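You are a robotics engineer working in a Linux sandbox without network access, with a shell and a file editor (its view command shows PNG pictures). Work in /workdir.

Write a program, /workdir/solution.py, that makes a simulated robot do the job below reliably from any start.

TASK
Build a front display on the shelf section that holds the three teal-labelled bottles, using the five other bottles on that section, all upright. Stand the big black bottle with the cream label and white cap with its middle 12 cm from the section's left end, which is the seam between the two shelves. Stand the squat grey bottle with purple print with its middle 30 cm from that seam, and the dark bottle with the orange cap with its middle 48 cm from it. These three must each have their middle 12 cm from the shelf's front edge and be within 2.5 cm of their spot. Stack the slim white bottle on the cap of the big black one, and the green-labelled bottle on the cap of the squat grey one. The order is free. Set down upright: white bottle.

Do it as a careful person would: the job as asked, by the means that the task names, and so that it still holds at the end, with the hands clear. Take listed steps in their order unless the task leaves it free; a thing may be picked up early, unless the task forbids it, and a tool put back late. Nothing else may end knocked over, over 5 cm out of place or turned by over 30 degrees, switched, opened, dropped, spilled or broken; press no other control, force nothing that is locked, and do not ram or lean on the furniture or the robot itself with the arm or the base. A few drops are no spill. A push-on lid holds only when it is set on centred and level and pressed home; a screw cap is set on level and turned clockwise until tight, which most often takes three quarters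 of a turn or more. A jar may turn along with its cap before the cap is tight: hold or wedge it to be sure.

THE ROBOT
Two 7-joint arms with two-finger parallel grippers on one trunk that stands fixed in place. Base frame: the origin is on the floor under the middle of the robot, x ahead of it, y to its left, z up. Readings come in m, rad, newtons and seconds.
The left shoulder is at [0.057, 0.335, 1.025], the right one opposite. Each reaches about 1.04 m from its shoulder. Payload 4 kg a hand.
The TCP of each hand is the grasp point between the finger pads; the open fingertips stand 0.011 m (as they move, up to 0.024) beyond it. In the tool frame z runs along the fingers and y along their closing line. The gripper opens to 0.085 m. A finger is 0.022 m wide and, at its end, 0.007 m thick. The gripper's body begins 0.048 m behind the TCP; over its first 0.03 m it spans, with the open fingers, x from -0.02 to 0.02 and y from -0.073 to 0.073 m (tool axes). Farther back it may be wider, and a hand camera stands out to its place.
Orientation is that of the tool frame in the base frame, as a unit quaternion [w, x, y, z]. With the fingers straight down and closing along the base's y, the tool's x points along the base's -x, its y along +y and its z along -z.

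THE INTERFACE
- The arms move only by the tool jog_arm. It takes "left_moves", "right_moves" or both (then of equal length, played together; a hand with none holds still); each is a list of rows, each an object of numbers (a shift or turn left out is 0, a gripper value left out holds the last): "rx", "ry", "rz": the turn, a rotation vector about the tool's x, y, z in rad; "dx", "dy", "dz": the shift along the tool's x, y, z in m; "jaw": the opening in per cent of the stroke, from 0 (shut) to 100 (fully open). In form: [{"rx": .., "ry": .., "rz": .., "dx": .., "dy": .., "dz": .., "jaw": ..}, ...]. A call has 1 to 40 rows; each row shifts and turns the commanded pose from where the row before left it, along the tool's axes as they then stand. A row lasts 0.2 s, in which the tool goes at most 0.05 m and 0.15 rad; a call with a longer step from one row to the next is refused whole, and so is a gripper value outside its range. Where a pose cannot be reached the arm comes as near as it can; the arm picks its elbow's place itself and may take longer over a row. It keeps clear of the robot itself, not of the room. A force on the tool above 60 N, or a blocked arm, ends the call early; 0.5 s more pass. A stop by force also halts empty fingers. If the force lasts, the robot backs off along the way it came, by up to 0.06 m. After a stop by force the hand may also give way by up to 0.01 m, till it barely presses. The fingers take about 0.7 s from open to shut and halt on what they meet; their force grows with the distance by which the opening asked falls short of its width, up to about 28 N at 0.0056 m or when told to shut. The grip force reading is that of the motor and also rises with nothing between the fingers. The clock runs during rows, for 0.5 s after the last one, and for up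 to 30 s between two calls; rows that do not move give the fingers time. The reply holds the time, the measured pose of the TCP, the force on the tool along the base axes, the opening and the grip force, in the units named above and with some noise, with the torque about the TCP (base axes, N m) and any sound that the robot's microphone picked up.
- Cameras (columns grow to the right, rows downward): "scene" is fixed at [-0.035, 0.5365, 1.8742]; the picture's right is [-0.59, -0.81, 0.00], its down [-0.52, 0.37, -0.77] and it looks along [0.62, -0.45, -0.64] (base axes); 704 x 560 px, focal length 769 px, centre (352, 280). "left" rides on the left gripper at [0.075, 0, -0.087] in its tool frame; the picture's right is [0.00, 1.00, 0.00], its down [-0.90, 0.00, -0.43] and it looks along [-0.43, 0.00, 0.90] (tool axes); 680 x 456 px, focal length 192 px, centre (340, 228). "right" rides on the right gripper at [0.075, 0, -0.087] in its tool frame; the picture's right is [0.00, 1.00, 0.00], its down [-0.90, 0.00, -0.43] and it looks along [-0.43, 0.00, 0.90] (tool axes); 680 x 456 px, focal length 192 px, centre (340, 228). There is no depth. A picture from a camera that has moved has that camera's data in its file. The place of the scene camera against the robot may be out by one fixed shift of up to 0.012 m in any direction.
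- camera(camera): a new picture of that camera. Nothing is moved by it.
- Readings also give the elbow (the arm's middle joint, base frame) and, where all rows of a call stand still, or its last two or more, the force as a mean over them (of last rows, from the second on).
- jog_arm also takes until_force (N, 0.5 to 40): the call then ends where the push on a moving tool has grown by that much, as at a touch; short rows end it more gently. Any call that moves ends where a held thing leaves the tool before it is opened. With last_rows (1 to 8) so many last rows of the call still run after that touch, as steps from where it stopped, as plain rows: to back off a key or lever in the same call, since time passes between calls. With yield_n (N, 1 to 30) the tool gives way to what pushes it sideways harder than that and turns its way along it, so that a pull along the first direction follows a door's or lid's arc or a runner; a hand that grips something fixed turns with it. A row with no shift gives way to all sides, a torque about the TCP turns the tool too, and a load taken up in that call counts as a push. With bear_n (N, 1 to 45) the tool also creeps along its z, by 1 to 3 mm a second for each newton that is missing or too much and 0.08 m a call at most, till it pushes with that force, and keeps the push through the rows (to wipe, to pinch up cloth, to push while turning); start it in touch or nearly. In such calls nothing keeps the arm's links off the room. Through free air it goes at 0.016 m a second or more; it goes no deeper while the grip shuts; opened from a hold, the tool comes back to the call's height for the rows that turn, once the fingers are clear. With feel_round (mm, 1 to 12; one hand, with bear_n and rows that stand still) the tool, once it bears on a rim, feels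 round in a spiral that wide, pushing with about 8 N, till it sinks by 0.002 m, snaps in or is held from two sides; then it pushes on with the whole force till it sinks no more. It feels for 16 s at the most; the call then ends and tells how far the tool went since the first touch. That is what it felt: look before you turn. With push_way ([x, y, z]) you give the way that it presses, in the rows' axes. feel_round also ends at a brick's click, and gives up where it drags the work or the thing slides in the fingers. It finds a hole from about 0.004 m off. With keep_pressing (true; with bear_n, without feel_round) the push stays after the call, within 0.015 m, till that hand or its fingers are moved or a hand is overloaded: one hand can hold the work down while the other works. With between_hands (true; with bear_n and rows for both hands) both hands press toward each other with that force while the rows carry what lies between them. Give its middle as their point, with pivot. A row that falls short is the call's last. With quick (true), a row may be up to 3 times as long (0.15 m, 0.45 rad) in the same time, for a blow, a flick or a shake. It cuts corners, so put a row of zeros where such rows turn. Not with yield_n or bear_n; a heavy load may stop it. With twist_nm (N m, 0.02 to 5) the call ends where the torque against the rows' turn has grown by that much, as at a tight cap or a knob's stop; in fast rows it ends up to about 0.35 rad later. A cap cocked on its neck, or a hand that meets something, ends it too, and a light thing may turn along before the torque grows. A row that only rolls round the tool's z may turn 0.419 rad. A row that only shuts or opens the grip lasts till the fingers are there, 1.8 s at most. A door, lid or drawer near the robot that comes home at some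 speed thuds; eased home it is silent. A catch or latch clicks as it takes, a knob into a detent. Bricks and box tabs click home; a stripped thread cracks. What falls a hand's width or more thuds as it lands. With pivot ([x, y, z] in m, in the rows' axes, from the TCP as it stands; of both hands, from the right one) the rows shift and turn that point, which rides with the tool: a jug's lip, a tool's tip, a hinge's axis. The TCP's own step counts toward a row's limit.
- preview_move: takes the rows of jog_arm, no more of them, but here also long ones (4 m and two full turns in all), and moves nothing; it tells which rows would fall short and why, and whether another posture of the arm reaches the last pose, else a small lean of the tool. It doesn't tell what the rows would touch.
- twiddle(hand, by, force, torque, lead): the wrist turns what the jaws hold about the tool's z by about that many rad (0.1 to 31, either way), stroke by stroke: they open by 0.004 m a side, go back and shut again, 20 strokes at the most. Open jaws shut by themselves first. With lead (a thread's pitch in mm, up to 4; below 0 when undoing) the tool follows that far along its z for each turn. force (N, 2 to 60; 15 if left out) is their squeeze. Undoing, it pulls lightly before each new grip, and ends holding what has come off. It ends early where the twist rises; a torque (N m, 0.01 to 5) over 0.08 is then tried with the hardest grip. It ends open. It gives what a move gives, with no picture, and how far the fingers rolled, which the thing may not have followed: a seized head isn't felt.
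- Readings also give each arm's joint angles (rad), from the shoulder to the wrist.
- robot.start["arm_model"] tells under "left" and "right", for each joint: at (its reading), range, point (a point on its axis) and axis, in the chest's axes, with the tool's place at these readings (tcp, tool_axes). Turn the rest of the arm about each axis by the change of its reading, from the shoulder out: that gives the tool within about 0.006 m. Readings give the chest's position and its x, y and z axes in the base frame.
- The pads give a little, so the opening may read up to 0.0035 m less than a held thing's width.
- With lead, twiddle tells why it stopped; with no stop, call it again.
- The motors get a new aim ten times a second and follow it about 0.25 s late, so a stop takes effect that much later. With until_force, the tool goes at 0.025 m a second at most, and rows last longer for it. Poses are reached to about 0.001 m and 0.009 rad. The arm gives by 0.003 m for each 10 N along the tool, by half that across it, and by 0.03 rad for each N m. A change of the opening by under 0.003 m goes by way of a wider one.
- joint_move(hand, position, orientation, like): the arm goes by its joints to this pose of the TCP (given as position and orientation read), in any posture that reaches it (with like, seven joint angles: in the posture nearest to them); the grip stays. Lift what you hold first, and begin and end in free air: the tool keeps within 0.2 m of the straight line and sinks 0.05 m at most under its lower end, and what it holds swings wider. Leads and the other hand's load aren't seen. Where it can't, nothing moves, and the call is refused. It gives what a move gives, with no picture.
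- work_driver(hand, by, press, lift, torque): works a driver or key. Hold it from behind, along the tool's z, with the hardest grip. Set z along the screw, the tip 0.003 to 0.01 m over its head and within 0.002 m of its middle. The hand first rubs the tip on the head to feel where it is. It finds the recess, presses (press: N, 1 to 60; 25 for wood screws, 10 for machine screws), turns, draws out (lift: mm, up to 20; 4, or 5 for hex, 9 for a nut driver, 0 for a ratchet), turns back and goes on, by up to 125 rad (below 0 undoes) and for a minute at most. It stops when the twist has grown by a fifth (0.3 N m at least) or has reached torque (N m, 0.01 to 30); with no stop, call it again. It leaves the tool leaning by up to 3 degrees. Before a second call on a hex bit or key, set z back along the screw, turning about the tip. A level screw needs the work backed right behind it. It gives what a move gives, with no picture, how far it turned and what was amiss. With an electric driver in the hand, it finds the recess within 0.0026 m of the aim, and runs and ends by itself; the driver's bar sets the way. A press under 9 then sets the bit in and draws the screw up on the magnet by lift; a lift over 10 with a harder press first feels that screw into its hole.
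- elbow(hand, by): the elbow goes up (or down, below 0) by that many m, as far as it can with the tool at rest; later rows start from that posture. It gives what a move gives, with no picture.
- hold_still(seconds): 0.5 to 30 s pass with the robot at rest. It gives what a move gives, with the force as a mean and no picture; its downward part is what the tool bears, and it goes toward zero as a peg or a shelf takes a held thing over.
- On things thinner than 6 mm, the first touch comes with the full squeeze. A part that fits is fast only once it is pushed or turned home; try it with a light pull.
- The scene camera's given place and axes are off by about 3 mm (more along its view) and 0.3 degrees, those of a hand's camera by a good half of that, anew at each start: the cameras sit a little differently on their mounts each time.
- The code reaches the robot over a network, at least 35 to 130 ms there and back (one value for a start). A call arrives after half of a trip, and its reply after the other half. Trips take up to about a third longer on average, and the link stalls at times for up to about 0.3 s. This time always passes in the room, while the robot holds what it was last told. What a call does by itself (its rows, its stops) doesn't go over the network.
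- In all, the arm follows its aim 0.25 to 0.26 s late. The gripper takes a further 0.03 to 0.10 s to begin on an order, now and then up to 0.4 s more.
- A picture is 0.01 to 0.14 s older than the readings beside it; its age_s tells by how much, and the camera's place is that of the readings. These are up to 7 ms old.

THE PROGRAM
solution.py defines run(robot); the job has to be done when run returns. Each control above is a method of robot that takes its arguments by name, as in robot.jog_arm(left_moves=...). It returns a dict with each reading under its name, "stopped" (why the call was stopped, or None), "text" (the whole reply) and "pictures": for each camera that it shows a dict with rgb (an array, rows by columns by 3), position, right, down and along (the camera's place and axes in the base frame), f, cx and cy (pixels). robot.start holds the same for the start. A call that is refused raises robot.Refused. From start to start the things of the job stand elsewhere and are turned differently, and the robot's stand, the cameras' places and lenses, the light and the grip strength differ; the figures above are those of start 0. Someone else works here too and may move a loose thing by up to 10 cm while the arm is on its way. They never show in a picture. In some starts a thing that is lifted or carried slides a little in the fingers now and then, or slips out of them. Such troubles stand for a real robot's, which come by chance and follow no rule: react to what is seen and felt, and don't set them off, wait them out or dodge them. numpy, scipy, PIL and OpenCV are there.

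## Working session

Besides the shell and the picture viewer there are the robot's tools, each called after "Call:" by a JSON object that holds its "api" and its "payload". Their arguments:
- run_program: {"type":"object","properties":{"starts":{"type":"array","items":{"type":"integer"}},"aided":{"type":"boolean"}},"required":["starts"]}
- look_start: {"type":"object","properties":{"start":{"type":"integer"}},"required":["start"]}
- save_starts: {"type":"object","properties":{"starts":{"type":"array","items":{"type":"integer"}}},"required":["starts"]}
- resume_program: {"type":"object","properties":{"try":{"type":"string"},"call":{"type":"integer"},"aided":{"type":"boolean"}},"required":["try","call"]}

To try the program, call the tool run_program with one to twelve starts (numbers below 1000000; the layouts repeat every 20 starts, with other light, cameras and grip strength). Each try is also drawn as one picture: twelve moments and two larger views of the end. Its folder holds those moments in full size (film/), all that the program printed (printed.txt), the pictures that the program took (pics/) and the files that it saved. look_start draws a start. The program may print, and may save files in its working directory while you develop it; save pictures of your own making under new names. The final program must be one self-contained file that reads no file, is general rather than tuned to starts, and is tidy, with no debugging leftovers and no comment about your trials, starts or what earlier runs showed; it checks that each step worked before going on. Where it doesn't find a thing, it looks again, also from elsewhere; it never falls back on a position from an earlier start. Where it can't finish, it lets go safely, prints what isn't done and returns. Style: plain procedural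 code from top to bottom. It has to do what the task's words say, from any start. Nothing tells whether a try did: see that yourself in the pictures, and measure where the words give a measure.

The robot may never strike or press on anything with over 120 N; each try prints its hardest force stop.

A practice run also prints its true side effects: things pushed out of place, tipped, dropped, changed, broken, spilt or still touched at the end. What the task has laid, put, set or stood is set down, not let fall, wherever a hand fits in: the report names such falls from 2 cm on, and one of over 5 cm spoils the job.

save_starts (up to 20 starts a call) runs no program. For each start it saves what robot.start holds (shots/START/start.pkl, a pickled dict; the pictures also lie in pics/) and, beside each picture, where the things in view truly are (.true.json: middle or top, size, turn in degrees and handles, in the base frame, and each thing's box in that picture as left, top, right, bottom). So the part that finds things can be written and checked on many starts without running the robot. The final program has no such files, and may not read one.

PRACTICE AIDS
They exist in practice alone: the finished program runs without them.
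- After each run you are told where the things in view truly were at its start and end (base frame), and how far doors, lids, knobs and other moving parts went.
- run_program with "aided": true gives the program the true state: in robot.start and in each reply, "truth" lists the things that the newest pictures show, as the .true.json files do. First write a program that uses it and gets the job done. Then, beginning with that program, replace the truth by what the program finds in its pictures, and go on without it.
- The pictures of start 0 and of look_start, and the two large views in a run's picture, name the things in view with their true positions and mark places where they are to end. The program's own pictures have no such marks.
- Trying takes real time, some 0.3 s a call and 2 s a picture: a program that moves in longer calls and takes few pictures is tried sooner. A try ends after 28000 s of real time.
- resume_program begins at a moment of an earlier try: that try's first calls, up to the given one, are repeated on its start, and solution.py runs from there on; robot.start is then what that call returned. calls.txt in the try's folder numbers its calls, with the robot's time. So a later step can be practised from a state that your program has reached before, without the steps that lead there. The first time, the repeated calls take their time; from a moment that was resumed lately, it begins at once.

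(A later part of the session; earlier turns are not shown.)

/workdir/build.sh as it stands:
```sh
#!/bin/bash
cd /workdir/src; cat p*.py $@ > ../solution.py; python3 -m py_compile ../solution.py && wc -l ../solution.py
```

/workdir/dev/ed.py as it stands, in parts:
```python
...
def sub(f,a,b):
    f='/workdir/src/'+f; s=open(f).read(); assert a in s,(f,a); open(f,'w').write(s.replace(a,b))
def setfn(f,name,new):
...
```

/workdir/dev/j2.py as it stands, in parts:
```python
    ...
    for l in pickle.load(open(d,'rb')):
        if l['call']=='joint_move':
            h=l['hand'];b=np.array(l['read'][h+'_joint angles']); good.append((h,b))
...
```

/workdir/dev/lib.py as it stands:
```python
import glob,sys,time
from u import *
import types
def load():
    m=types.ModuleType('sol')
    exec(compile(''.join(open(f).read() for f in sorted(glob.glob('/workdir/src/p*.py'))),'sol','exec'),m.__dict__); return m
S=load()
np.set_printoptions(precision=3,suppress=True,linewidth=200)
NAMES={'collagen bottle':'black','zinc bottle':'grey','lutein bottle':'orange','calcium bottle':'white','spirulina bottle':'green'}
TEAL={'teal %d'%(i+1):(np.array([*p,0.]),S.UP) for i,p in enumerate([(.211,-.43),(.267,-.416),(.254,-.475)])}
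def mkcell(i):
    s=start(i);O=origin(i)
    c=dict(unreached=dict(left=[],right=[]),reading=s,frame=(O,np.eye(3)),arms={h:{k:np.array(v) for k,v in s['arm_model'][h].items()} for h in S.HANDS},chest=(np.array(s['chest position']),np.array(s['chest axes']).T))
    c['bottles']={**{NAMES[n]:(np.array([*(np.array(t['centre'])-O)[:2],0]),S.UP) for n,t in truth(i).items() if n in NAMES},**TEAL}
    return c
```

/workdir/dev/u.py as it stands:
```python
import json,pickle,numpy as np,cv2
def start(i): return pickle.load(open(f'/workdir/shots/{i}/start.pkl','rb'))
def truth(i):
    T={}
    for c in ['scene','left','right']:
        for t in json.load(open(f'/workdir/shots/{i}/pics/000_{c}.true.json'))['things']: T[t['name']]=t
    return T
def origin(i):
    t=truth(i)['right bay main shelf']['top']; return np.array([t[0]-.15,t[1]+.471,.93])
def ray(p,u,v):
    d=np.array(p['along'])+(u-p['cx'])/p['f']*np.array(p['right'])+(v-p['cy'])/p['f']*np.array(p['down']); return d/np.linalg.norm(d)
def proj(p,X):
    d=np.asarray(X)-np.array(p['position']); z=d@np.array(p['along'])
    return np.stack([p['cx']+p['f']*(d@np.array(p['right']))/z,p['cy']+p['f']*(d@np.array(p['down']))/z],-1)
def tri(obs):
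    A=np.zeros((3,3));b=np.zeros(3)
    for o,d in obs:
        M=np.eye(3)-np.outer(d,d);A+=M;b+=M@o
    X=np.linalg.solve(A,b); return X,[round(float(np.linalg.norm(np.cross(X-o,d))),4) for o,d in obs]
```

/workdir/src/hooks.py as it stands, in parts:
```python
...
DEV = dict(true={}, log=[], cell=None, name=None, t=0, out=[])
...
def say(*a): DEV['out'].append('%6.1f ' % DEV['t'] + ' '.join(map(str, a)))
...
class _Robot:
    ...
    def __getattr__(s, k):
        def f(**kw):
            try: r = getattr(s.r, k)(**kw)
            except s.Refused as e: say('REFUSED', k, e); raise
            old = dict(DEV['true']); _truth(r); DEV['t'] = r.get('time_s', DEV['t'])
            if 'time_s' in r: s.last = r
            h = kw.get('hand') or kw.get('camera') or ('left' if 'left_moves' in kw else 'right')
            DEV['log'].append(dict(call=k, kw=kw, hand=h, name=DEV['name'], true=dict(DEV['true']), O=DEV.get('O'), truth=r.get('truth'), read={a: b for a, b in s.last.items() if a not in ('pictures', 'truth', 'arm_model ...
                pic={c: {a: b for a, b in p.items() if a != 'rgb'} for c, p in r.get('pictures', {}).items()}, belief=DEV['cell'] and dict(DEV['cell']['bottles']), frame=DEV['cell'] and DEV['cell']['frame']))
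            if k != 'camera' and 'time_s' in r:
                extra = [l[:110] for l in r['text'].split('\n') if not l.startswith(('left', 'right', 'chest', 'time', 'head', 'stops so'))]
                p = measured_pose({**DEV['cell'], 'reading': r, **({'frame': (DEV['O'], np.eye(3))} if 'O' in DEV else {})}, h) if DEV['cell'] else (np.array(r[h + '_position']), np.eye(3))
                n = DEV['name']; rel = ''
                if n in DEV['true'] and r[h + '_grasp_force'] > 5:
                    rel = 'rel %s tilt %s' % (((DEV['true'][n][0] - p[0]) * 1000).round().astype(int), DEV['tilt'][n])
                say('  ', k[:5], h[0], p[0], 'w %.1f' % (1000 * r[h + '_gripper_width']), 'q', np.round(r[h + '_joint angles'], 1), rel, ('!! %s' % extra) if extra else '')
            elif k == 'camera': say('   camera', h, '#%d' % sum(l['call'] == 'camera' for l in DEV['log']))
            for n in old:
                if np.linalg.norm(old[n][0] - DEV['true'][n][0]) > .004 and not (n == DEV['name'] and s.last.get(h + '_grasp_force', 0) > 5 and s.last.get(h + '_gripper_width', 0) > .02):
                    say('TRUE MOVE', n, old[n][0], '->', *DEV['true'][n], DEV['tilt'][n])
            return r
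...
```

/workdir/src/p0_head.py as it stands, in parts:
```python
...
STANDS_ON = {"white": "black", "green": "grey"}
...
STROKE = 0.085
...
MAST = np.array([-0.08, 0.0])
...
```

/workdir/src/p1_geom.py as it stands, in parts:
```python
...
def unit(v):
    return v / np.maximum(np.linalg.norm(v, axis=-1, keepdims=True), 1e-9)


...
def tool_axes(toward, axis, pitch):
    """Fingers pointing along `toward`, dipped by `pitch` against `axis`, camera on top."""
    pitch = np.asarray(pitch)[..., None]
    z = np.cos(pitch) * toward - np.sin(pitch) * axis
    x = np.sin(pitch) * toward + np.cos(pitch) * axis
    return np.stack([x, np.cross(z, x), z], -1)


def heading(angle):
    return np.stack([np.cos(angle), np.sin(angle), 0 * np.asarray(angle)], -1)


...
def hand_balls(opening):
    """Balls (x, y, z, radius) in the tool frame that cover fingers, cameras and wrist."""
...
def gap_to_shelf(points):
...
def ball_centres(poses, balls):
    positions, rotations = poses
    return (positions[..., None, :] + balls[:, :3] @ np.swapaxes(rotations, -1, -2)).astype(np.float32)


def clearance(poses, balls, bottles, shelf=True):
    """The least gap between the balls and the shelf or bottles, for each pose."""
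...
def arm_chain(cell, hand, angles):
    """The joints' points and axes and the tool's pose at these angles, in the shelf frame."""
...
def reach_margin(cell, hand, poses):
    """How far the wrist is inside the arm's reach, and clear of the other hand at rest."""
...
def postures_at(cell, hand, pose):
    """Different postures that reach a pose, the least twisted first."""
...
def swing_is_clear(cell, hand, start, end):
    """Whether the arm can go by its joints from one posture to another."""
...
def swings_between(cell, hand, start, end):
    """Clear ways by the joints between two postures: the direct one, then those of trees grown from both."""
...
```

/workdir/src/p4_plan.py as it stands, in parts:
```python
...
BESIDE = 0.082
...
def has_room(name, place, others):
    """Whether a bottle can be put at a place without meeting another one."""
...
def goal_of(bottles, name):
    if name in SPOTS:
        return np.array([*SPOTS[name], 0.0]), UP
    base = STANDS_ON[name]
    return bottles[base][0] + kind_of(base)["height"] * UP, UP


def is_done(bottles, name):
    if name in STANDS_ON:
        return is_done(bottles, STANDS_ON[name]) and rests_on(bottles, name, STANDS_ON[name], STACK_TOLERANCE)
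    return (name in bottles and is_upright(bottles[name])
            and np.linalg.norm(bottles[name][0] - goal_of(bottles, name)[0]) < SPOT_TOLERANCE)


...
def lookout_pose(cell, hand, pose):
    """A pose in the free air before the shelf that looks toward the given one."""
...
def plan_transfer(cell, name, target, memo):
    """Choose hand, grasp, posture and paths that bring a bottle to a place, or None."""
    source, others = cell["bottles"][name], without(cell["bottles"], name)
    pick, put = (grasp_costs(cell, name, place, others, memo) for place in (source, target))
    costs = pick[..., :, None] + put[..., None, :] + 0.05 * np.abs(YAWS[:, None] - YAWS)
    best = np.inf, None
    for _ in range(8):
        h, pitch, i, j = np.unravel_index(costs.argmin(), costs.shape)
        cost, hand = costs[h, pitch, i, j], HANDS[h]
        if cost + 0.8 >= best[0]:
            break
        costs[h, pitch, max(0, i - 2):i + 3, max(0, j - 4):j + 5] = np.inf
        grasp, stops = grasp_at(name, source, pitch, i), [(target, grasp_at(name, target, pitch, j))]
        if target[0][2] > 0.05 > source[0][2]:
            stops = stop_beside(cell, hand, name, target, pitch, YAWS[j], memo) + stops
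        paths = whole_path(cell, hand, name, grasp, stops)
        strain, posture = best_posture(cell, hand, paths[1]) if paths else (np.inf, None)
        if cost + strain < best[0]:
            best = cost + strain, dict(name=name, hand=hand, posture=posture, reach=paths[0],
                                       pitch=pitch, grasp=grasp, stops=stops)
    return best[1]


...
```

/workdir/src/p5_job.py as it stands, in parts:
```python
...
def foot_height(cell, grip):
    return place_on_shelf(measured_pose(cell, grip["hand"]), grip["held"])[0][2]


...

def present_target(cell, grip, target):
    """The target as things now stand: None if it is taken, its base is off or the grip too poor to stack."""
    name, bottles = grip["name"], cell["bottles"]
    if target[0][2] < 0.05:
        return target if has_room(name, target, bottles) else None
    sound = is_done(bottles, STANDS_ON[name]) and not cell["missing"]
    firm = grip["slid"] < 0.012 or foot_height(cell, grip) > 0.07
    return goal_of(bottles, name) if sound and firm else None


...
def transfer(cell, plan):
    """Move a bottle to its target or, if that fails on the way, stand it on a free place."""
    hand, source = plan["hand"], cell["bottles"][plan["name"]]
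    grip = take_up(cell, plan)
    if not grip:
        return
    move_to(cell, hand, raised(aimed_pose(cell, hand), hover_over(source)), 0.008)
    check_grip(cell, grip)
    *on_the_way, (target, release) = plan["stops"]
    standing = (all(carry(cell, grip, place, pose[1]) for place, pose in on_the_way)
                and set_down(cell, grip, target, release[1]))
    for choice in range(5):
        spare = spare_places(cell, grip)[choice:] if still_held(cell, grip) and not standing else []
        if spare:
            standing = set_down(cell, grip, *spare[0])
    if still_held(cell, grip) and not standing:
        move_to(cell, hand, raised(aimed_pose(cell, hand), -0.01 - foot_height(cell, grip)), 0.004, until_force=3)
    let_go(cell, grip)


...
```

```bash
cd /workdir/dev && sed -i "s/if l\['call'\]=='joint_move':/if l.get('call')=='joint_move' and 'like' in l.get('kw',{}):/" j2.py && python3 j2.py | tail -n +17
```

```text
BAD r [-0.038 -0.577  1.351] [ 0.01  -0.267  1.332] [0.013 0.034 1.257] 0.288 0.092 [0.012 0.    1.266]
BAD r [-0.17  -0.567  1.285] [-0.104 -0.338  1.491] [-0.006 -0.054  1.564] 0.444 0.092 [-0.006 -0.054  1.564]
BAD r [ 0.058 -0.576  1.366] [-0.026 -0.276  1.331] [-0.144  0.003  1.263] 0.286 0.058 [-0.131 -0.028  1.271]
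BAD l [-0.083  0.609  1.305] [-0.007  0.304  1.303] [0.02  0.004 1.233] 0.33 0.1 [0.02  0.004 1.233]
BAD l [0.017 0.636 1.311] [-0.029  0.325  1.297] [-0.118  0.034  1.238] 0.327 0.051 [-0.118  0.034  1.238]
BAD r [ 0.034 -0.59   1.354] [ 0.066 -0.28   1.318] [0.002 0.009 1.225] 0.316 0.083 [0.002 0.009 1.225]
BAD r [-0.086 -0.58   1.331] [ 0.079 -0.343  1.456] [ 0.282 -0.154  1.593] 0.599 0.359 [ 0.169 -0.259  1.517]
BAD r [-0.175 -0.662  1.132] [-0.095 -0.531  1.406] [-0.006 -0.421  1.682] 0.661 0.363 [ 0.064 -0.333  1.025]
BAD r [-0.004 -0.626  1.317] [ 0.034 -0.314  1.312] [-0.019 -0.023  1.219] 0.342 0.066 [-0.019 -0.023  1.219]
BAD r [ 0.035 -0.475  1.419] [ 0.041 -0.185  1.298] [0.017 0.078 1.136] 0.246 0.104 [0.022 0.019 1.172]
BAD r [-0.316 -0.515  1.065] [-0.229 -0.437  1.357] [-0.141 -0.364  1.644] 0.662 0.364 [ 0.062 -0.335  1.025]
BAD l [-0.178  0.595  1.249] [-0.098  0.415  1.494] [0.188 0.322 1.57 ] 0.661 0.363 [0.064 0.334 1.025]
BAD l [-0.084  0.603  1.31 ] [0.076 0.41  1.5  ] [0.286 0.184 1.473] 0.579 0.363 [0.065 0.333 1.025]
BAD r [-0.264 -0.27   1.286] [ 0.043 -0.325  1.324] [ 0.325 -0.382  1.21 ] 0.54 0.298 [-0.128 -0.294  1.303]
BAD l [-0.17   0.54   1.308] [-0.003  0.475  1.566] [0.206 0.409 1.784] 0.662 0.364 [0.064 0.334 1.025]
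BAD l [-0.283  0.47   1.224] [-0.144  0.46   1.507] [0.026 0.444 1.764] 0.662 0.364 [0.062 0.335 1.025]
BAD l [-0.268  0.576  1.12 ] [-0.112  0.52   1.387] [0.047 0.604 1.639] 0.662 0.364 [0.063 0.334 1.025]
BAD r [-0.175 -0.662  1.132] [-0.095 -0.531  1.406] [-0.006 -0.421  1.682] 0.661 0.363 [ 0.064 -0.333  1.025]
BAD r [-0.297 -0.54   1.098] [-0.197 -0.473  1.388] [-0.096 -0.421  1.676] 0.662 0.364 [ 0.063 -0.335  1.025]
BAD r [-0.316 -0.515  1.065] [-0.229 -0.437  1.357] [-0.141 -0.364  1.644] 0.662 0.364 [ 0.062 -0.335  1.025]
BAD r [-0.18  -0.619  1.215] [-0.271 -0.368  1.381] [-0.44  -0.125  1.292] 0.432 0.363 [ 0.064 -0.333  1.025]
BAD l [-0.084  0.603  1.31 ] [0.076 0.41  1.5  ] [0.286 0.184 1.474] 0.579 0.363 [0.065 0.333 1.025]
BAD l [-0.291  0.425  1.236] [-0.196  0.335  1.522] [-0.147  0.41   1.818] 0.65 0.355 [-0.196  0.335  1.522]
ok l [-0.015  0.633  1.306] [0.046 0.325 1.316] [0.034 0.022 1.256] 0.345 0.116 [0.034 0.022 1.256]
ok r [-0.081 -0.532  1.366] [ 0.011 -0.231  1.352] [0.056 0.062 1.262] 0.268 0.126 [ 0.046 -0.003  1.282]
ok r [-0.101 -0.536  1.355] [ 0.008 -0.242  1.327] [0.058 0.037 1.203] 0.309 0.129 [ 0.047 -0.025  1.23 ]
ok r [-0.117 -0.141  1.356] [ 0.175 -0.129  1.241] [ 0.46 -0.13  1.12] 0.435 0.14 [-0.085 -0.14   1.344]
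ok r [-0.181 -0.142  1.314] [ 0.125 -0.14   1.239] [ 0.41 -0.14  1.12] 0.421 0.141 [-0.079 -0.141  1.289]
ok l [0.037 0.657 1.289] [0.077 0.346 1.314] [0.06  0.037 1.301] 0.361 0.145 [0.06  0.037 1.301]
ok r [-0.102 -0.149  1.369] [-0.23  -0.436  1.357] [-0.141 -0.364  1.645] 0.447 0.151 [-0.102 -0.149  1.369]
ok r [-0.021 -0.435  1.424] [ 0.042 -0.136  1.348] [0.146 0.153 1.387] 0.207 0.162 [ 0.076 -0.04   1.361]
ok l [-0.174  0.168  1.335] [0.125 0.157 1.239] [0.411 0.159 1.12 ] 0.45 0.165 [-0.074  0.165  1.303]
ok l [-0.175  0.171  1.336] [0.125 0.159 1.241] [0.41  0.16  1.121] 0.453 0.167 [-0.075  0.167  1.304]
ok r [-0.272 -0.452  1.252] [-0.071 -0.255  1.392] [ 0.118 -0.02   1.326] 0.353 0.167 [ 0.055 -0.098  1.348]
ok l [-0.112  0.172  1.375] [0.147 0.247 1.537] [0.411 0.407 1.51 ] 0.469 0.175 [-0.112  0.172  1.375]
ok r [-0.18  -0.182  1.337] [ 0.124 -0.18   1.259] [ 0.41  -0.18   1.139] 0.463 0.182 [-0.079 -0.182  1.311]
ok r [-0.147 -0.216  1.373] [ 0.15  -0.117  1.337] [ 0.419 -0.004  1.235] 0.398 0.184 [-0.015 -0.172  1.357]
ok r [-0.014 -0.432  1.426] [ 0.059 -0.132  1.37 ] [0.197 0.132 1.455] 0.274 0.185 [ 0.09  -0.073  1.389]
ok l [-0.105  0.187  1.385] [0.174 0.18  1.24 ] [0.46 0.18 1.12] 0.487 0.186 [-0.074  0.186  1.368]
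ok r [ 0.055 -0.35   1.445] [ 0.062 -0.122  1.229] [0.223 0.118 1.116] 0.279 0.186 [ 0.08  -0.095  1.216]
ok r [ 0.057 -0.347  1.445] [ 0.063 -0.122  1.225] [0.224 0.117 1.113] 0.28 0.187 [ 0.081 -0.095  1.213]
ok r [-0.168 -0.182  1.346] [ 0.145 -0.216  1.347] [ 0.414 -0.335  1.254] 0.466 0.191 [-0.098 -0.19   1.346]
ok r [-0.199 -0.184  1.323] [ 0.114 -0.208  1.301] [ 0.403 -0.268  1.207] 0.46 0.193 [-0.095 -0.192  1.315]
ok l [-0.024  0.186  1.411] [-0.143  0.461  1.506] [0.027 0.445 1.764] 0.502 0.194 [-0.024  0.186  1.411]
ok l [0.105 0.133 1.393] [ 0.125 -0.141  1.24 ] [ 0.408 -0.11   1.119] 0.206 0.194 [0.114 0.011 1.325]
ok l [-0.031  0.464  1.413] [0.064 0.17  1.352] [ 0.201 -0.105  1.388] 0.267 0.206 [0.11  0.079 1.364]
ok l [-0.053  0.207  1.411] [-0.003  0.476  1.566] [0.206 0.409 1.785] 0.519 0.209 [-0.053  0.207  1.411]
ok l [-0.131  0.207  1.379] [0.076 0.41  1.5  ] [0.286 0.184 1.473] 0.5 0.213 [-0.131  0.207  1.379]

ok r [ 0.241 -0.269  1.4  ] [ 0.185 -0.     1.246] [0.338 0.268 1.223] 0.116 0.265 [ 0.185 -0.     1.246]
ok r [ 0.179 -0.236  1.417] [0.193 0.032 1.254] [0.379 0.272 1.194] 0.124 0.271 [ 0.19  -0.027  1.291]
ok l [0.177 0.148 1.386] [ 0.252 -0.132  1.265] [ 0.48  -0.336  1.213] 0.14 0.287 [0.194 0.086 1.359]
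ok r [ 0.121 -0.316  1.441] [ 0.193 -0.03   1.331] [0.331 0.238 1.264] 0.149 0.272 [ 0.185 -0.062  1.344]
ok r [ 0.119 -0.261  1.436] [ 0.208 -0.01   1.269] [0.386 0.217 1.156] 0.184 0.275 [ 0.178 -0.094  1.325]
ok l [0.189 0.151 1.383] [ 0.238 -0.137  1.268] [ 0.516 -0.273  1.255] 0.19 0.291 [0.206 0.055 1.345]
ok r [ 0.16  -0.125  1.378] [0.129 0.155 1.24 ] [0.407 0.096 1.119] 0.193 0.225 [0.143 0.031 1.302]
ok l [0.105 0.133 1.393] [ 0.125 -0.141  1.24 ] [ 0.408 -0.11   1.119] 0.206 0.194 [0.114 0.011 1.325]
```

View /workdir/runs/007_start12/film.png

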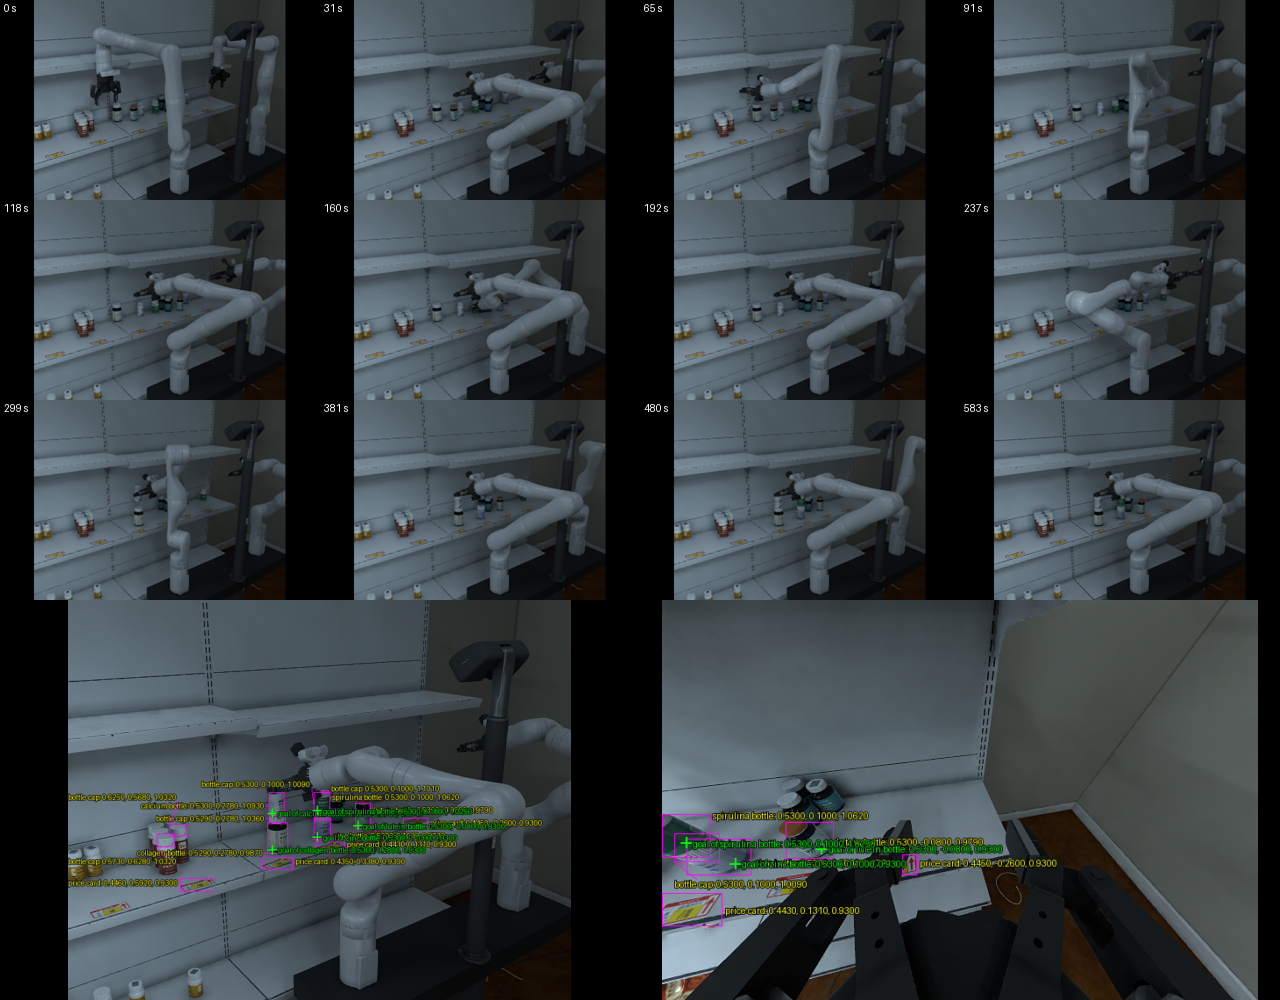

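```bash
cd /workdir/dev && cat > j3.py <<'EOF'
from lib import *
import pickle
good,bad=pickle.load(open('/tmp/post.pkl','rb'))
c=mkcell(12); c['frame']=S.BASE_FRAME
def feat(h,q):
    p,ax,tool=S.arm_chain(c,h,np.array(q))
    u=S.unit(p[5]-p[1]); e=p[3]-p[1]; e=e-(e@u)*u
    up=S.unit(S.UP-u[2]*u)
    u2=S.unit(tool[0]-p[1]); e2=p[3]-p[1]; e2=e2-(e2@u2)*u2
    b=S.hand_balls(.085); cen=S.ball_centres(tool,b)
    return np.array([e[2],S.unit(e)@up,e2[2],p[3,2]-p[5,2],(np.linalg.norm(cen[:,:2]-S.MAST,axis=1)-b[:,3]).min(),tool[0][2]])
for h,q in bad: print('BAD',feat(h,q))
G=np.array([feat(h,q) for h,q in good]); print(len(G))
for k in (0,1,3,4):
    print(k); print(G[np.argsort(G[:,k])[:8]])
EOF
python3 j3.py
```

```text
BAD [0.055 0.656 0.337 0.019 0.02  1.257]
BAD [-0.047 -0.517  0.128 -0.205  0.039  1.564]
BAD [ 0.074  0.723  0.34   0.035 -0.002  1.263]
BAD [0.011 0.131 0.316 0.002 0.042 1.233]
BAD [0.022 0.212 0.312 0.014 0.01  1.238]
BAD [0.053 0.995 0.355 0.036 0.03  1.225]
BAD [-0.    -0.012  0.169 -0.125  0.307  1.593]
BAD [-0.154 -0.997 -0.065 -0.274  0.392  1.682]
BAD [0.015 0.379 0.331 0.005 0.02  1.219]
BAD [0.147 0.985 0.402 0.121 0.031 1.136]
BAD [-0.189 -0.987 -0.115 -0.292  0.338  1.644]
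BAD [-0.083 -0.879  0.069 -0.245  0.332  1.57 ]
BAD [-0.032 -0.727  0.195 -0.189  0.338  1.473]
BAD [-0.018 -0.931  0.332 -0.038  0.287  1.21 ]
BAD [-0.054 -0.849  0.035 -0.259  0.415  1.784]
BAD [-0.106 -0.966 -0.031 -0.282  0.391  1.764]
BAD [-0.158 -0.965 -0.081 -0.267  0.461  1.639]
BAD [-0.154 -0.997 -0.065 -0.274  0.392  1.682]
BAD [-0.174 -0.999 -0.101 -0.29   0.386  1.676]
BAD [-0.189 -0.987 -0.115 -0.292  0.338  1.644]
BAD [-0.046 -0.25   0.108 -0.166  0.297  1.292]
BAD [-0.032 -0.727  0.195 -0.189  0.337  1.474]
BAD [-0.099 -0.923 -0.079 -0.286  0.295  1.818]
605
0
[[-0.054 -0.237  0.153 -0.078  0.526  1.12 ]
 [-0.046 -0.401  0.208 -0.14   0.099  1.326]
 [-0.038 -0.27   0.249 -0.088  0.443  1.248]
 [-0.019 -0.946  0.331 -0.039  0.287  1.21 ]
 [-0.019 -0.931  0.331 -0.039  0.286  1.21 ]
 [-0.019 -0.949  0.331 -0.038  0.288  1.211]
 [-0.019 -0.956  0.331 -0.038  0.288  1.209]
 [-0.019 -0.956  0.331 -0.038  0.288  1.209]]
1
[[-0.018 -0.966  0.331 -0.038  0.289  1.21 ]
 [-0.018 -0.966  0.332 -0.037  0.289  1.209]
 [-0.018 -0.966  0.332 -0.037  0.289  1.209]
 [-0.017 -0.962  0.332 -0.038  0.29   1.21 ]
 [-0.019 -0.961  0.331 -0.039  0.289  1.21 ]
 [-0.019 -0.96   0.332 -0.038  0.289  1.209]
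 [-0.019 -0.96   0.331 -0.039  0.289  1.211]
 [-0.019 -0.96   0.331 -0.039  0.289  1.211]]
3
[[ 0.018  0.573  0.121 -0.26   0.327  1.747]
 [ 0.04   0.754  0.197 -0.221  0.574  1.507]
 [ 0.022  0.371  0.22  -0.162  0.275  1.51 ]
 [ 0.049  0.769  0.05  -0.155  0.415  1.785]
 [ 0.041  0.379 -0.014 -0.146  0.295  1.818]
 [-0.046 -0.401  0.208 -0.14   0.099  1.326]
 [ 0.036  0.831  0.135 -0.121  0.338  1.473]
 [ 0.082  0.976  0.136 -0.113  0.219  1.738]]
4
[[ 0.072  0.699  0.337  0.014  0.052  1.262]
 [ 0.064  0.613  0.346  0.028  0.055  1.203]
 [ 0.003  0.121  0.322 -0.01   0.064  1.256]
 [-0.015 -0.71   0.302 -0.025  0.096  1.301]
 [-0.046 -0.401  0.208 -0.14   0.099  1.326]
 [ 0.15   0.948  0.314  0.076  0.114  1.387]
 [ 0.226  1.     0.409  0.216  0.127  1.116]
 [ 0.227  1.     0.409  0.22   0.128  1.113]]
```

```bash
cd /workdir/dev && cat ed.py && cat > e1.py <<'EOF'
from ed import *
setfn('p1_geom.py','arm_gap','''def gap_to_mast(cell, points):
    origin, axes = cell["frame"]
    return np.linalg.norm((origin + points @ axes.T)[:, :2] - MAST, axis=1) - 0.035


def arm_gap(cell, points):
    """The least gap between the upper arm or forearm and the shelf or the robot's mast."""
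    links = np.vstack([np.linspace(points[1], points[3], 10), np.linspace(points[3], points[5], 10)])
    return min(gap_to_shelf(links).min() - 0.06, gap_to_mast(cell, links).min() - 0.095)
''')
setfn('p1_geom.py','swing_is_clear','''def swing_is_clear(cell, hand, start, end):
    """Whether the arm can go by its joints from one posture to another, its wrist hardly above its elbow."""
    balls, least = hand_balls(STROKE), None
    for angles in np.linspace(start, end, 3 + int(np.abs(end - start).max() / 0.12)):
        points, _, tool = arm_chain(cell, hand, angles)
        to_mast = gap_to_mast(cell, ball_centres(tool, balls)) - balls[:, 3]
        gap = min(arm_gap(cell, points), clearance(tool, balls, cell["bottles"]), to_mast.min(),
                  tool[0][2] - 0.1, 0.11 + points[3, 2] - points[5, 2])
        least = min(0.03, gap - 0.002) if least is None else least
        if gap < least:
            return False
    return True
''')
EOF
python3 e1.py; cat t5.py; cat > j4.py <<'EOF'
from lib import *
import itertools
for st in map(int,sys.argv[1:]):
    c=mkcell(st); n=ok=0; T=0; L=[]
    for h in S.HANDS:
        for y in np.arange(-.05,-.85,-.1):
            for yaw in (-.5,0,.5):
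                pose=np.array([.12,y,.045]),S.tool_axes(S.heading(yaw),S.UP,.43)
                if S.reach_margin(c,h,pose)<0: continue
                lo=S.lookout_pose(c,h,pose)
                for q in S.postures_at(c,h,lo)[:3]:
                    t=time.time(); w=next(S.swings_between(c,h,S.READY,q),None); T+=time.time()-t; n+=1; ok+=w is not None
                    if w: L.append(sum(np.abs(b-a).max() for a,b in zip(w,w[1:])))
                    else: print('  no',h,round(y,2),yaw,q)
    print(st,ok,n,'t %.2f'%(T/n),np.percentile(L,[50,90,100]))
EOF
python3 j4.py 12 0
```

```text
import re
def sub(f,a,b):
    f='/workdir/src/'+f; s=open(f).read(); assert a in s,(f,a); open(f,'w').write(s.replace(a,b))
def setfn(f,name,new):
    f='/workdir/src/'+f; s=open(f).read(); m=re.search(r'^def %s\(.*?(?=^\n\n(?:def |# ---)|\Z)'%name,s,re.S|re.M); assert m,name
    open(f,'w').write(s[:m.start()]+new.strip('\n')+'\n'+s[m.end():] if new else s[:m.start()]+s[m.end()+2:])
from lib import *
bp=S.best_posture;ST={}
def bp2(*a):
    r=bp(*a);ST[id(r[1])]=r;return r
S.best_posture=bp2
for i in map(int,sys.argv[1:]):
    c=mkcell(i);print(i,end=' ');t=time.time();B=c['bottles']
    for _ in range(12):
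        m=S.plan_round(c)
        if not m: break
        p=m;n=p['name'];tg=p['stops'][-1][0];o=S.without(B,n);held=S.place_in_tool(p['grasp'],B[n])
        H=[S.raised(q,S.hover_over(a)) for a,q in [(B[n],p['grasp'])]+p['stops']];r=S.joined(*[S.carry_route(c,p['hand'],n,held,a,b,o) for a,b in zip(H,H[1:])])
        hi=np.linalg.norm(np.diff(r[0],axis=0),axis=1)[r[0][1:,2]-p['grasp'][0][2]>.045].sum()
        g=min(S.clearance(r,S.hand_balls(2*S.kind_of(n)['radius']),o).min(),S.clearance(r,S.bottle_balls(n,held),o,False).min(),S.clearance(p['grasp'],S.hand_balls(S.opening_for(n)),o))
        st=ST[id(p['posture'])][0]
        print(n[:4]+('' if S.is_done({**B,n:tg},n) else '(%.0f %.0f)'%tuple(100*tg[0][:2])),p['hand'][0]+str(p['pitch'])+(' g%.0f'%(1000*g) if g<.012 else '')+(' HI%.0f'%(100*hi) if hi else '')+'b'*(len(H)-2)+(' X' if r[0][:,0].min()<.08 else '')+(' st%.1f'%st if st>.5 else ''),end=' | ');B[n]=tg
    print('t%.0f'%(time.time()-t),S.open_jobs(B) or '',flush=True)
12 90 90 t 0.05 [2.089 3.11  3.442]
0 120 120 t 0.02 [1.81  2.714 2.914]
```

```bash
cd /workdir/dev && cat > e2.py <<'EOF'
from ed import *
sub('p4_plan.py','''        if target[0][2] > 0.05 > source[0][2]:
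''','''        if target[0][2] > 0.05 and np.linalg.norm((target[0] - source[0])[:2]) > BESIDE + 0.02:
''')
setfn('p5_job.py','present_target','''def present_target(cell, grip, target):
    """The target as things now stand: None if it is taken, its base is off, or the grip has to be renewed."""
    name, bottles = grip["name"], cell["bottles"]
    if grip["slid"] > 0.012 and foot_height(cell, grip) < 0.07:
        return None
    if target[0][2] < 0.05:
        return target if has_room(name, target, bottles) else None
    return goal_of(bottles, name) if is_done(bottles, STANDS_ON[name]) and not cell["missing"] else None
''')
sub('p5_job.py','''        if spare:
            standing''','''        if spare:
            grip["slid"] = 0
            standing''')
sub('hooks.py',"say('REFUSED', k, e)","say('REFUSED', k, e, kw.get('hand'), np.round(kw.get('like', 0), 2))")
sub('hooks.py',"                n = DEV['name']; rel = ''","                if k == 'joint_move' and np.abs(np.array(kw['like']) - r[h + '_joint angles']).max() > .3: say('NOTE other posture', np.round(kw['like'], 2))\n                n = DEV['name']; rel = ''")
EOF
python3 e2.py && cd .. && ./build.sh hooks.py
```

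```text
1448 ../solution.py
```

Call:
{"api": "run_program", "payload": {"starts": [114,215,316,417,518,619,722,829], "aided": true}}

```text
start 114: the program ran to its end; ended at 425 s after 242 calls; force stops 0; side effects: none; picture: runs/008_start114/film.png
truly, at the start (base frame, m): collagen bottle middle [0.823, 0.285, 0.987], turned 0.0 degrees; right bay main shelf top [0.71, -0.121, 0.93], turned -90.0 degrees; zinc bottle middle [0.82, -0.29, 0.972], turned -100.0 degrees; lutein bottle middle [0.76, 0.18, 0.979], turned 53.0 degrees; calcium bottle middle [0.813, 0.099, 0.976], turned -105.0 degrees; spirulina bottle middle [0.79, 0.02, 0.974], turned -90.0 degrees; price card middle [0.602, -0.105, 0.93], turned -92.0 degrees; price card middle [0.593, 0.08, 0.93], turned -89.0 degrees; price card middle [0.585, 0.288, 0.93], turned -82.0 degrees; price card middle [0.595, -0.31, 0.93], turned -88.0 degrees
truly, at the end (base frame, m): collagen bottle middle [0.68, 0.232, 0.987], turned 7.0 degrees; right bay main shelf top [0.71, -0.121, 0.93], turned -90.0 degrees; zinc bottle middle [0.679, 0.052, 0.972], turned -100.0 degrees; lutein bottle middle [0.68, -0.128, 0.979], turned 43.0 degrees; calcium bottle middle [0.681, 0.234, 1.093], turned -105.0 degrees; spirulina bottle middle [0.68, 0.052, 1.062], turned -60.0 degrees; bottle cap middle [0.681, 0.234, 1.133], turned -105.0 degrees; price card middle [0.585, 0.288, 0.93], turned -82.0 degrees; price card middle [0.595, -0.31, 0.93], turned -88.0 degrees; bottle cap middle [0.68, 0.232, 1.036], turned 7.0 degrees; price card middle [0.597, 0.542, 0.93], turned -92.0 degrees
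The display is built.

start 215: the program ran to its end; ended at 484 s after 271 calls; force stops 0; side effects: none; picture: runs/008_start215/film.png
truly, at the start (base frame, m): collagen bottle middle [0.773, 0.357, 0.987], turned -98.0 degrees; right bay main shelf top [0.66, -0.071, 0.93], turned -90.0 degrees; zinc bottle middle [0.77, -0.24, 0.972], turned -100.0 degrees; lutein bottle middle [0.706, 0.198, 0.979], turned -94.0 degrees; calcium bottle middle [0.782, 0.164, 0.976], turned -68.0 degrees; spirulina bottle middle [0.74, 0.07, 0.974], turned -90.0 degrees; price card middle [0.552, -0.055, 0.93], turned -92.0 degrees; price card middle [0.547, 0.592, 0.93], turned -92.0 degrees; price card middle [0.545, -0.26, 0.93], turned -88.0 degrees; price card middle [0.543, 0.13, 0.93], turned -89.0 degrees; bottle cap middle [0.721, -0.03, 1.017], turned -115.0 degrees; bottle cap middle [0.673, 0.628, 1.032], turned -95.0 degrees
truly, at the end (base frame, m): collagen bottle middle [0.636, 0.283, 0.987], turned -98.0 degrees; right bay main shelf top [0.66, -0.071, 0.93], turned -90.0 degrees; zinc bottle middle [0.631, 0.101, 0.972], turned -93.0 degrees; lutein bottle middle [0.632, -0.077, 0.979], turned -97.0 degrees; calcium bottle middle [0.636, 0.283, 1.093], turned -66.0 degrees; spirulina bottle middle [0.631, 0.102, 1.062], turned -50.0 degrees; bottle cap middle [0.636, 0.283, 1.133], turned -66.0 degrees; price card middle [0.535, 0.338, 0.93], turned -82.0 degrees; bottle cap middle [0.636, 0.283, 1.036], turned -98.0 degrees; price card middle [0.545, -0.26, 0.93], turned -88.0 degrees; price card middle [0.547, 0.592, 0.93], turned -92.0 degrees; bottle cap middle [0.631, 0.102, 1.101], turned -50.0 degrees; price card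 middle [0.543, 0.13, 0.93], turned -89.0 degrees
The display is built.

start 316: the program ran to its end; ended at 92 s after 54 calls; force stops 0; side effects: none; picture: runs/008_start316/film.png
truly, at the start (base frame, m): collagen bottle middle [0.858, 0.261, 0.987], turned -176.0 degrees; right bay main shelf top [0.76, -0.171, 0.93], turned -90.0 degrees; zinc bottle middle [0.87, -0.34, 0.972], turned -100.0 degrees; lutein bottle middle [0.839, 0.138, 0.979], turned -85.0 degrees; calcium bottle middle [0.858, 0.058, 0.976], turned -115.0 degrees; spirulina bottle middle [0.84, -0.03, 0.974], turned -90.0 degrees; price card middle [0.652, -0.155, 0.93], turned -92.0 degrees; price card middle [0.635, 0.238, 0.93], turned -82.0 degrees; price card middle [0.643, 0.03, 0.93], turned -89.0 degrees
truly, at the end (base frame, m): collagen bottle middle [0.858, 0.261, 0.987], turned -176.0 degrees; right bay main shelf top [0.76, -0.171, 0.93], turned -90.0 degrees; zinc bottle middle [0.87, -0.34, 0.972], turned -100.0 degrees; lutein bottle middle [0.78, -0.206, 0.979], turned -66.0 degrees; calcium bottle middle [0.858, 0.058, 0.976], turned -115.0 degrees; spirulina bottle middle [0.84, -0.03, 0.974], turned -90.0 degrees; bottle cap middle [0.78, -0.206, 1.024], turned -66.0 degrees; price card middle [0.652, -0.155, 0.93], turned -92.0 degrees; bottle cap middle [0.821, -0.13, 1.017], turned -115.0 degrees; price card middle [0.645, -0.36, 0.93], turned -88.0 degrees; fish oil bottle middle [0.821, -0.13, 0.975], turned -115.0 degrees; bottle cap middle [0.864, -0.175, 1.017], turned -90.0 degrees; price card middle [0.643, 0.03, 0.93], turned -89.0 degrees; bottle cap middle [0.877, -0.116, 1.017], turned -95.0 degrees; fish oil bottle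 middle [0.864, -0.175, 0.975], turned -90.0 degrees; bottle cap middle [0.84, -0.03, 1.013], turned -90.0 degrees
Stopped: an arm could not be brought back from the shelf.
Not in place: black, grey, orange, white, green.

start 417: the program ran to its end; ended at 396 s after 236 calls; force stops 0; side effects: none; picture: runs/008_start417/film.png
truly, at the start (base frame, m): collagen bottle middle [0.873, 0.257, 0.987], turned -98.0 degrees; right bay main shelf top [0.76, -0.171, 0.93], turned -90.0 degrees; zinc bottle middle [0.87, -0.34, 0.972], turned -100.0 degrees; lutein bottle middle [0.833, 0.159, 0.979], turned 6.0 degrees; calcium bottle middle [0.869, 0.082, 0.976], turned -82.0 degrees; spirulina bottle middle [0.84, -0.03, 0.974], turned -90.0 degrees; price card middle [0.652, -0.155, 0.93], turned -92.0 degrees; price card middle [0.635, 0.238, 0.93], turned -82.0 degrees; price card middle [0.643, 0.03, 0.93], turned -89.0 degrees
truly, at the end (base frame, m): collagen bottle middle [0.731, 0.181, 0.987], turned -98.0 degrees; right bay main shelf top [0.76, -0.171, 0.93], turned -90.0 degrees; zinc bottle middle [0.729, 0.001, 0.972], turned -100.0 degrees; lutein bottle middle [0.728, -0.18, 0.979], turned 11.0 degrees; calcium bottle middle [0.73, 0.183, 1.093], turned -82.0 degrees; spirulina bottle middle [0.729, 0.001, 1.062], turned -90.0 degrees; price card middle [0.645, -0.36, 0.93], turned -88.0 degrees; price card middle [0.647, 0.492, 0.93], turned -92.0 degrees; price card middle [0.635, 0.238, 0.93], turned -82.0 degrees
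The display is built.

start 518: the program ran to its end; ended at 402 s after 236 calls; force stops 0; side effects: none; picture: runs/008_start518/film.png
truly, at the start (base frame, m): collagen bottle middle [0.873, 0.257, 0.987], turned -98.0 degrees; right bay main shelf top [0.76, -0.171, 0.93], turned -90.0 degrees; zinc bottle middle [0.87, -0.34, 0.972], turned -100.0 degrees; lutein bottle middle [0.82, 0.16, 0.979], turned -90.0 degrees; calcium bottle middle [0.862, 0.057, 0.976], turned -71.0 degrees; spirulina bottle middle [0.84, -0.03, 0.974], turned -90.0 degrees; price card middle [0.652, -0.155, 0.93], turned -92.0 degrees; price card middle [0.643, 0.03, 0.93], turned -89.0 degrees
truly, at the end (base frame, m): collagen bottle middle [0.728, 0.178, 0.987], turned -99.0 degrees; right bay main shelf top [0.76, -0.171, 0.93], turned -90.0 degrees; zinc bottle middle [0.731, -0.001, 0.972], turned -100.0 degrees; lutein bottle middle [0.729, -0.182, 0.979], turned -89.0 degrees; calcium bottle middle [0.731, 0.178, 1.093], turned -72.0 degrees; spirulina bottle middle [0.73, 0.0, 1.062], turned -66.0 degrees; price card middle [0.645, -0.36, 0.93], turned -88.0 degrees; price card middle [0.647, 0.492, 0.93], turned -92.0 degrees; price card middle [0.635, 0.238, 0.93], turned -82.0 degrees
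The display is built.

start 619: the program ran to its end; ended at 362 s after 205 calls; force stops 0; side effects: none; picture: runs/008_start619/film.png
truly, at the start (base frame, m): collagen bottle middle [0.773, 0.257, 0.987], turned -98.0 degrees; right bay main shelf top [0.66, -0.171, 0.93], turned -90.0 degrees; zinc bottle middle [0.77, -0.34, 0.972], turned -100.0 degrees; lutein bottle middle [0.72, 0.16, 0.979], turned -90.0 degrees; calcium bottle middle [0.779, 0.088, 0.976], turned 0.0 degrees; spirulina bottle middle [0.74, -0.03, 0.974], turned -90.0 degrees; price card middle [0.552, -0.155, 0.93], turned -92.0 degrees; price card middle [0.547, 0.492, 0.93], turned -92.0 degrees; price card middle [0.543, 0.03, 0.93], turned -89.0 degrees; bottle cap middle [0.673, 0.528, 1.032], turned -95.0 degrees; price card middle [0.547, 0.732, 0.93], turned -89.0 degrees; price card middle [0.545, -0.36, 0.93], turned -88.0 degrees; bottle cap middle [0.721, -0.13, 1.017], turned -115.0 degrees; iron bottle middle [0.673, 0.528, 0.985], turned -95.0 degrees; bottle cap middle [0.725, 0.521, 1.032], turned -60.0 degrees; fish oil bottle middle [0.721, -0.13, 0.975], turned -115.0 degrees
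truly, at the end (base frame, m): collagen bottle middle [0.628, 0.182, 0.987], turned -85.0 degrees; right bay main shelf top [0.66, -0.171, 0.93], turned -90.0 degrees; zinc bottle middle [0.632, 0.003, 0.972], turned -101.0 degrees; lutein bottle middle [0.63, -0.177, 0.979], turned -89.0 degrees; calcium bottle middle [0.626, 0.186, 1.093], turned 0.0 degrees; spirulina bottle middle [0.633, 0.001, 1.062], turned -18.0 degrees; price card middle [0.545, -0.36, 0.93], turned -88.0 degrees; bottle cap middle [0.626, 0.186, 1.133], turned 0.0 degrees; price card middle [0.547, 0.492, 0.93], turned -92.0 degrees; price card middle [0.535, 0.238, 0.93], turned -82.0 degrees; bottle cap middle [0.628, 0.182, 1.036], turned -85.0 degrees; bottle cap middle [0.63, -0.177, 1.024], turned -89.0 degrees; bottle cap middle [0.673, 0.528, 1.032], turned -95.0 degrees; price card middle [0.552, -0.155, 0.93], turned -92.0 degrees; iron bottle middle [0.673, 0.528, 0.985], turned -95.0 degrees; bottle cap middle [0.725, 0.468, 1.032], turned -90.0 degrees
The display is built.

start 722: the program ran to its end; ended at 476 s after 252 calls; force stops 0; side effects: none; picture: runs/008_start722/film.png
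truly, at the start (base frame, m): collagen bottle middle [0.673, 0.457, 0.987], turned -98.0 degrees; right bay main shelf top [0.56, 0.03, 0.93], turned -90.0 degrees; zinc bottle middle [0.67, -0.14, 0.972], turned -100.0 degrees; lutein bottle middle [0.617, 0.318, 0.979], turned 114.0 degrees; calcium bottle middle [0.655, 0.234, 0.976], turned -92.0 degrees; spirulina bottle middle [0.64, 0.17, 0.974], turned -90.0 degrees; price card middle [0.446, 0.692, 0.93], turned -92.0 degrees; price card middle [0.445, -0.16, 0.93], turned -88.0 degrees; bottle cap middle [0.573, 0.728, 1.032], turned -95.0 degrees; price card middle [0.435, 0.438, 0.93], turned -82.0 degrees; bottle cap middle [0.67, -0.14, 1.009], turned -100.0 degrees; iron bottle middle [0.573, 0.728, 0.985], turned -95.0 degrees; bottle cap middle [0.625, 0.668, 1.032], turned -90.0 degrees; bottle cap middle [0.625, 0.721, 1.032], turned -60.0 degrees
truly, at the end (base frame, m): collagen bottle middle [0.525, 0.383, 0.987], turned -134.0 degrees; right bay main shelf top [0.56, 0.03, 0.93], turned -90.0 degrees; zinc bottle middle [0.528, 0.202, 0.972], turned -81.0 degrees; lutein bottle middle [0.526, 0.021, 0.979], turned 126.0 degrees; calcium bottle middle [0.523, 0.384, 1.093], turned -39.0 degrees; spirulina bottle middle [0.528, 0.202, 1.062], turned 5.0 degrees; bottle cap middle [0.523, 0.384, 1.133], turned -39.0 degrees; bottle cap middle [0.525, 0.383, 1.036], turned -134.0 degrees; bottle cap middle [0.528, 0.202, 1.101], turned 5.0 degrees; price card middle [0.435, 0.438, 0.93], turned -82.0 degrees; bottle cap middle [0.528, 0.202, 1.009], turned -81.0 degrees; price card middle [0.443, 0.231, 0.93], turned -89.0 degrees; price card middle [0.445, -0.16, 0.93], turned -88.0 degrees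; price card middle [0.446, 0.692, 0.93], turned -92.0 degrees; bottle cap middle [0.625, 0.668, 1.032], turned -90.0 degrees
The display is built.

start 829: the program ran to its end; ended at 487 s after 275 calls; force stops 0; side effects: none; picture: runs/008_start829/film.png
truly, at the start (base frame, m): collagen bottle middle [0.873, 0.257, 0.987], turned -98.0 degrees; right bay main shelf top [0.76, -0.171, 0.93], turned -90.0 degrees; zinc bottle middle [0.87, -0.34, 0.972], turned -100.0 degrees; lutein bottle middle [0.812, 0.166, 0.979], turned -111.0 degrees; calcium bottle middle [0.861, 0.038, 0.976], turned -26.0 degrees; spirulina bottle middle [0.84, -0.03, 0.974], turned -90.0 degrees; price card middle [0.652, -0.155, 0.93], turned -92.0 degrees; price card middle [0.635, 0.238, 0.93], turned -82.0 degrees; price card middle [0.643, 0.03, 0.93], turned -89.0 degrees
truly, at the end (base frame, m): collagen bottle middle [0.728, 0.184, 0.987], turned -97.0 degrees; right bay main shelf top [0.76, -0.171, 0.93], turned -90.0 degrees; zinc bottle middle [0.731, 0.003, 0.972], turned -101.0 degrees; lutein bottle middle [0.731, -0.176, 0.979], turned -120.0 degrees; calcium bottle middle [0.729, 0.191, 1.093], turned -23.0 degrees; spirulina bottle middle [0.73, 0.003, 1.062], turned -93.0 degrees; price card middle [0.645, -0.36, 0.93], turned -88.0 degrees; price card middle [0.647, 0.492, 0.93], turned -92.0 degrees; price card middle [0.635, 0.238, 0.93], turned -82.0 degrees
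Not in place: grey, green.
```

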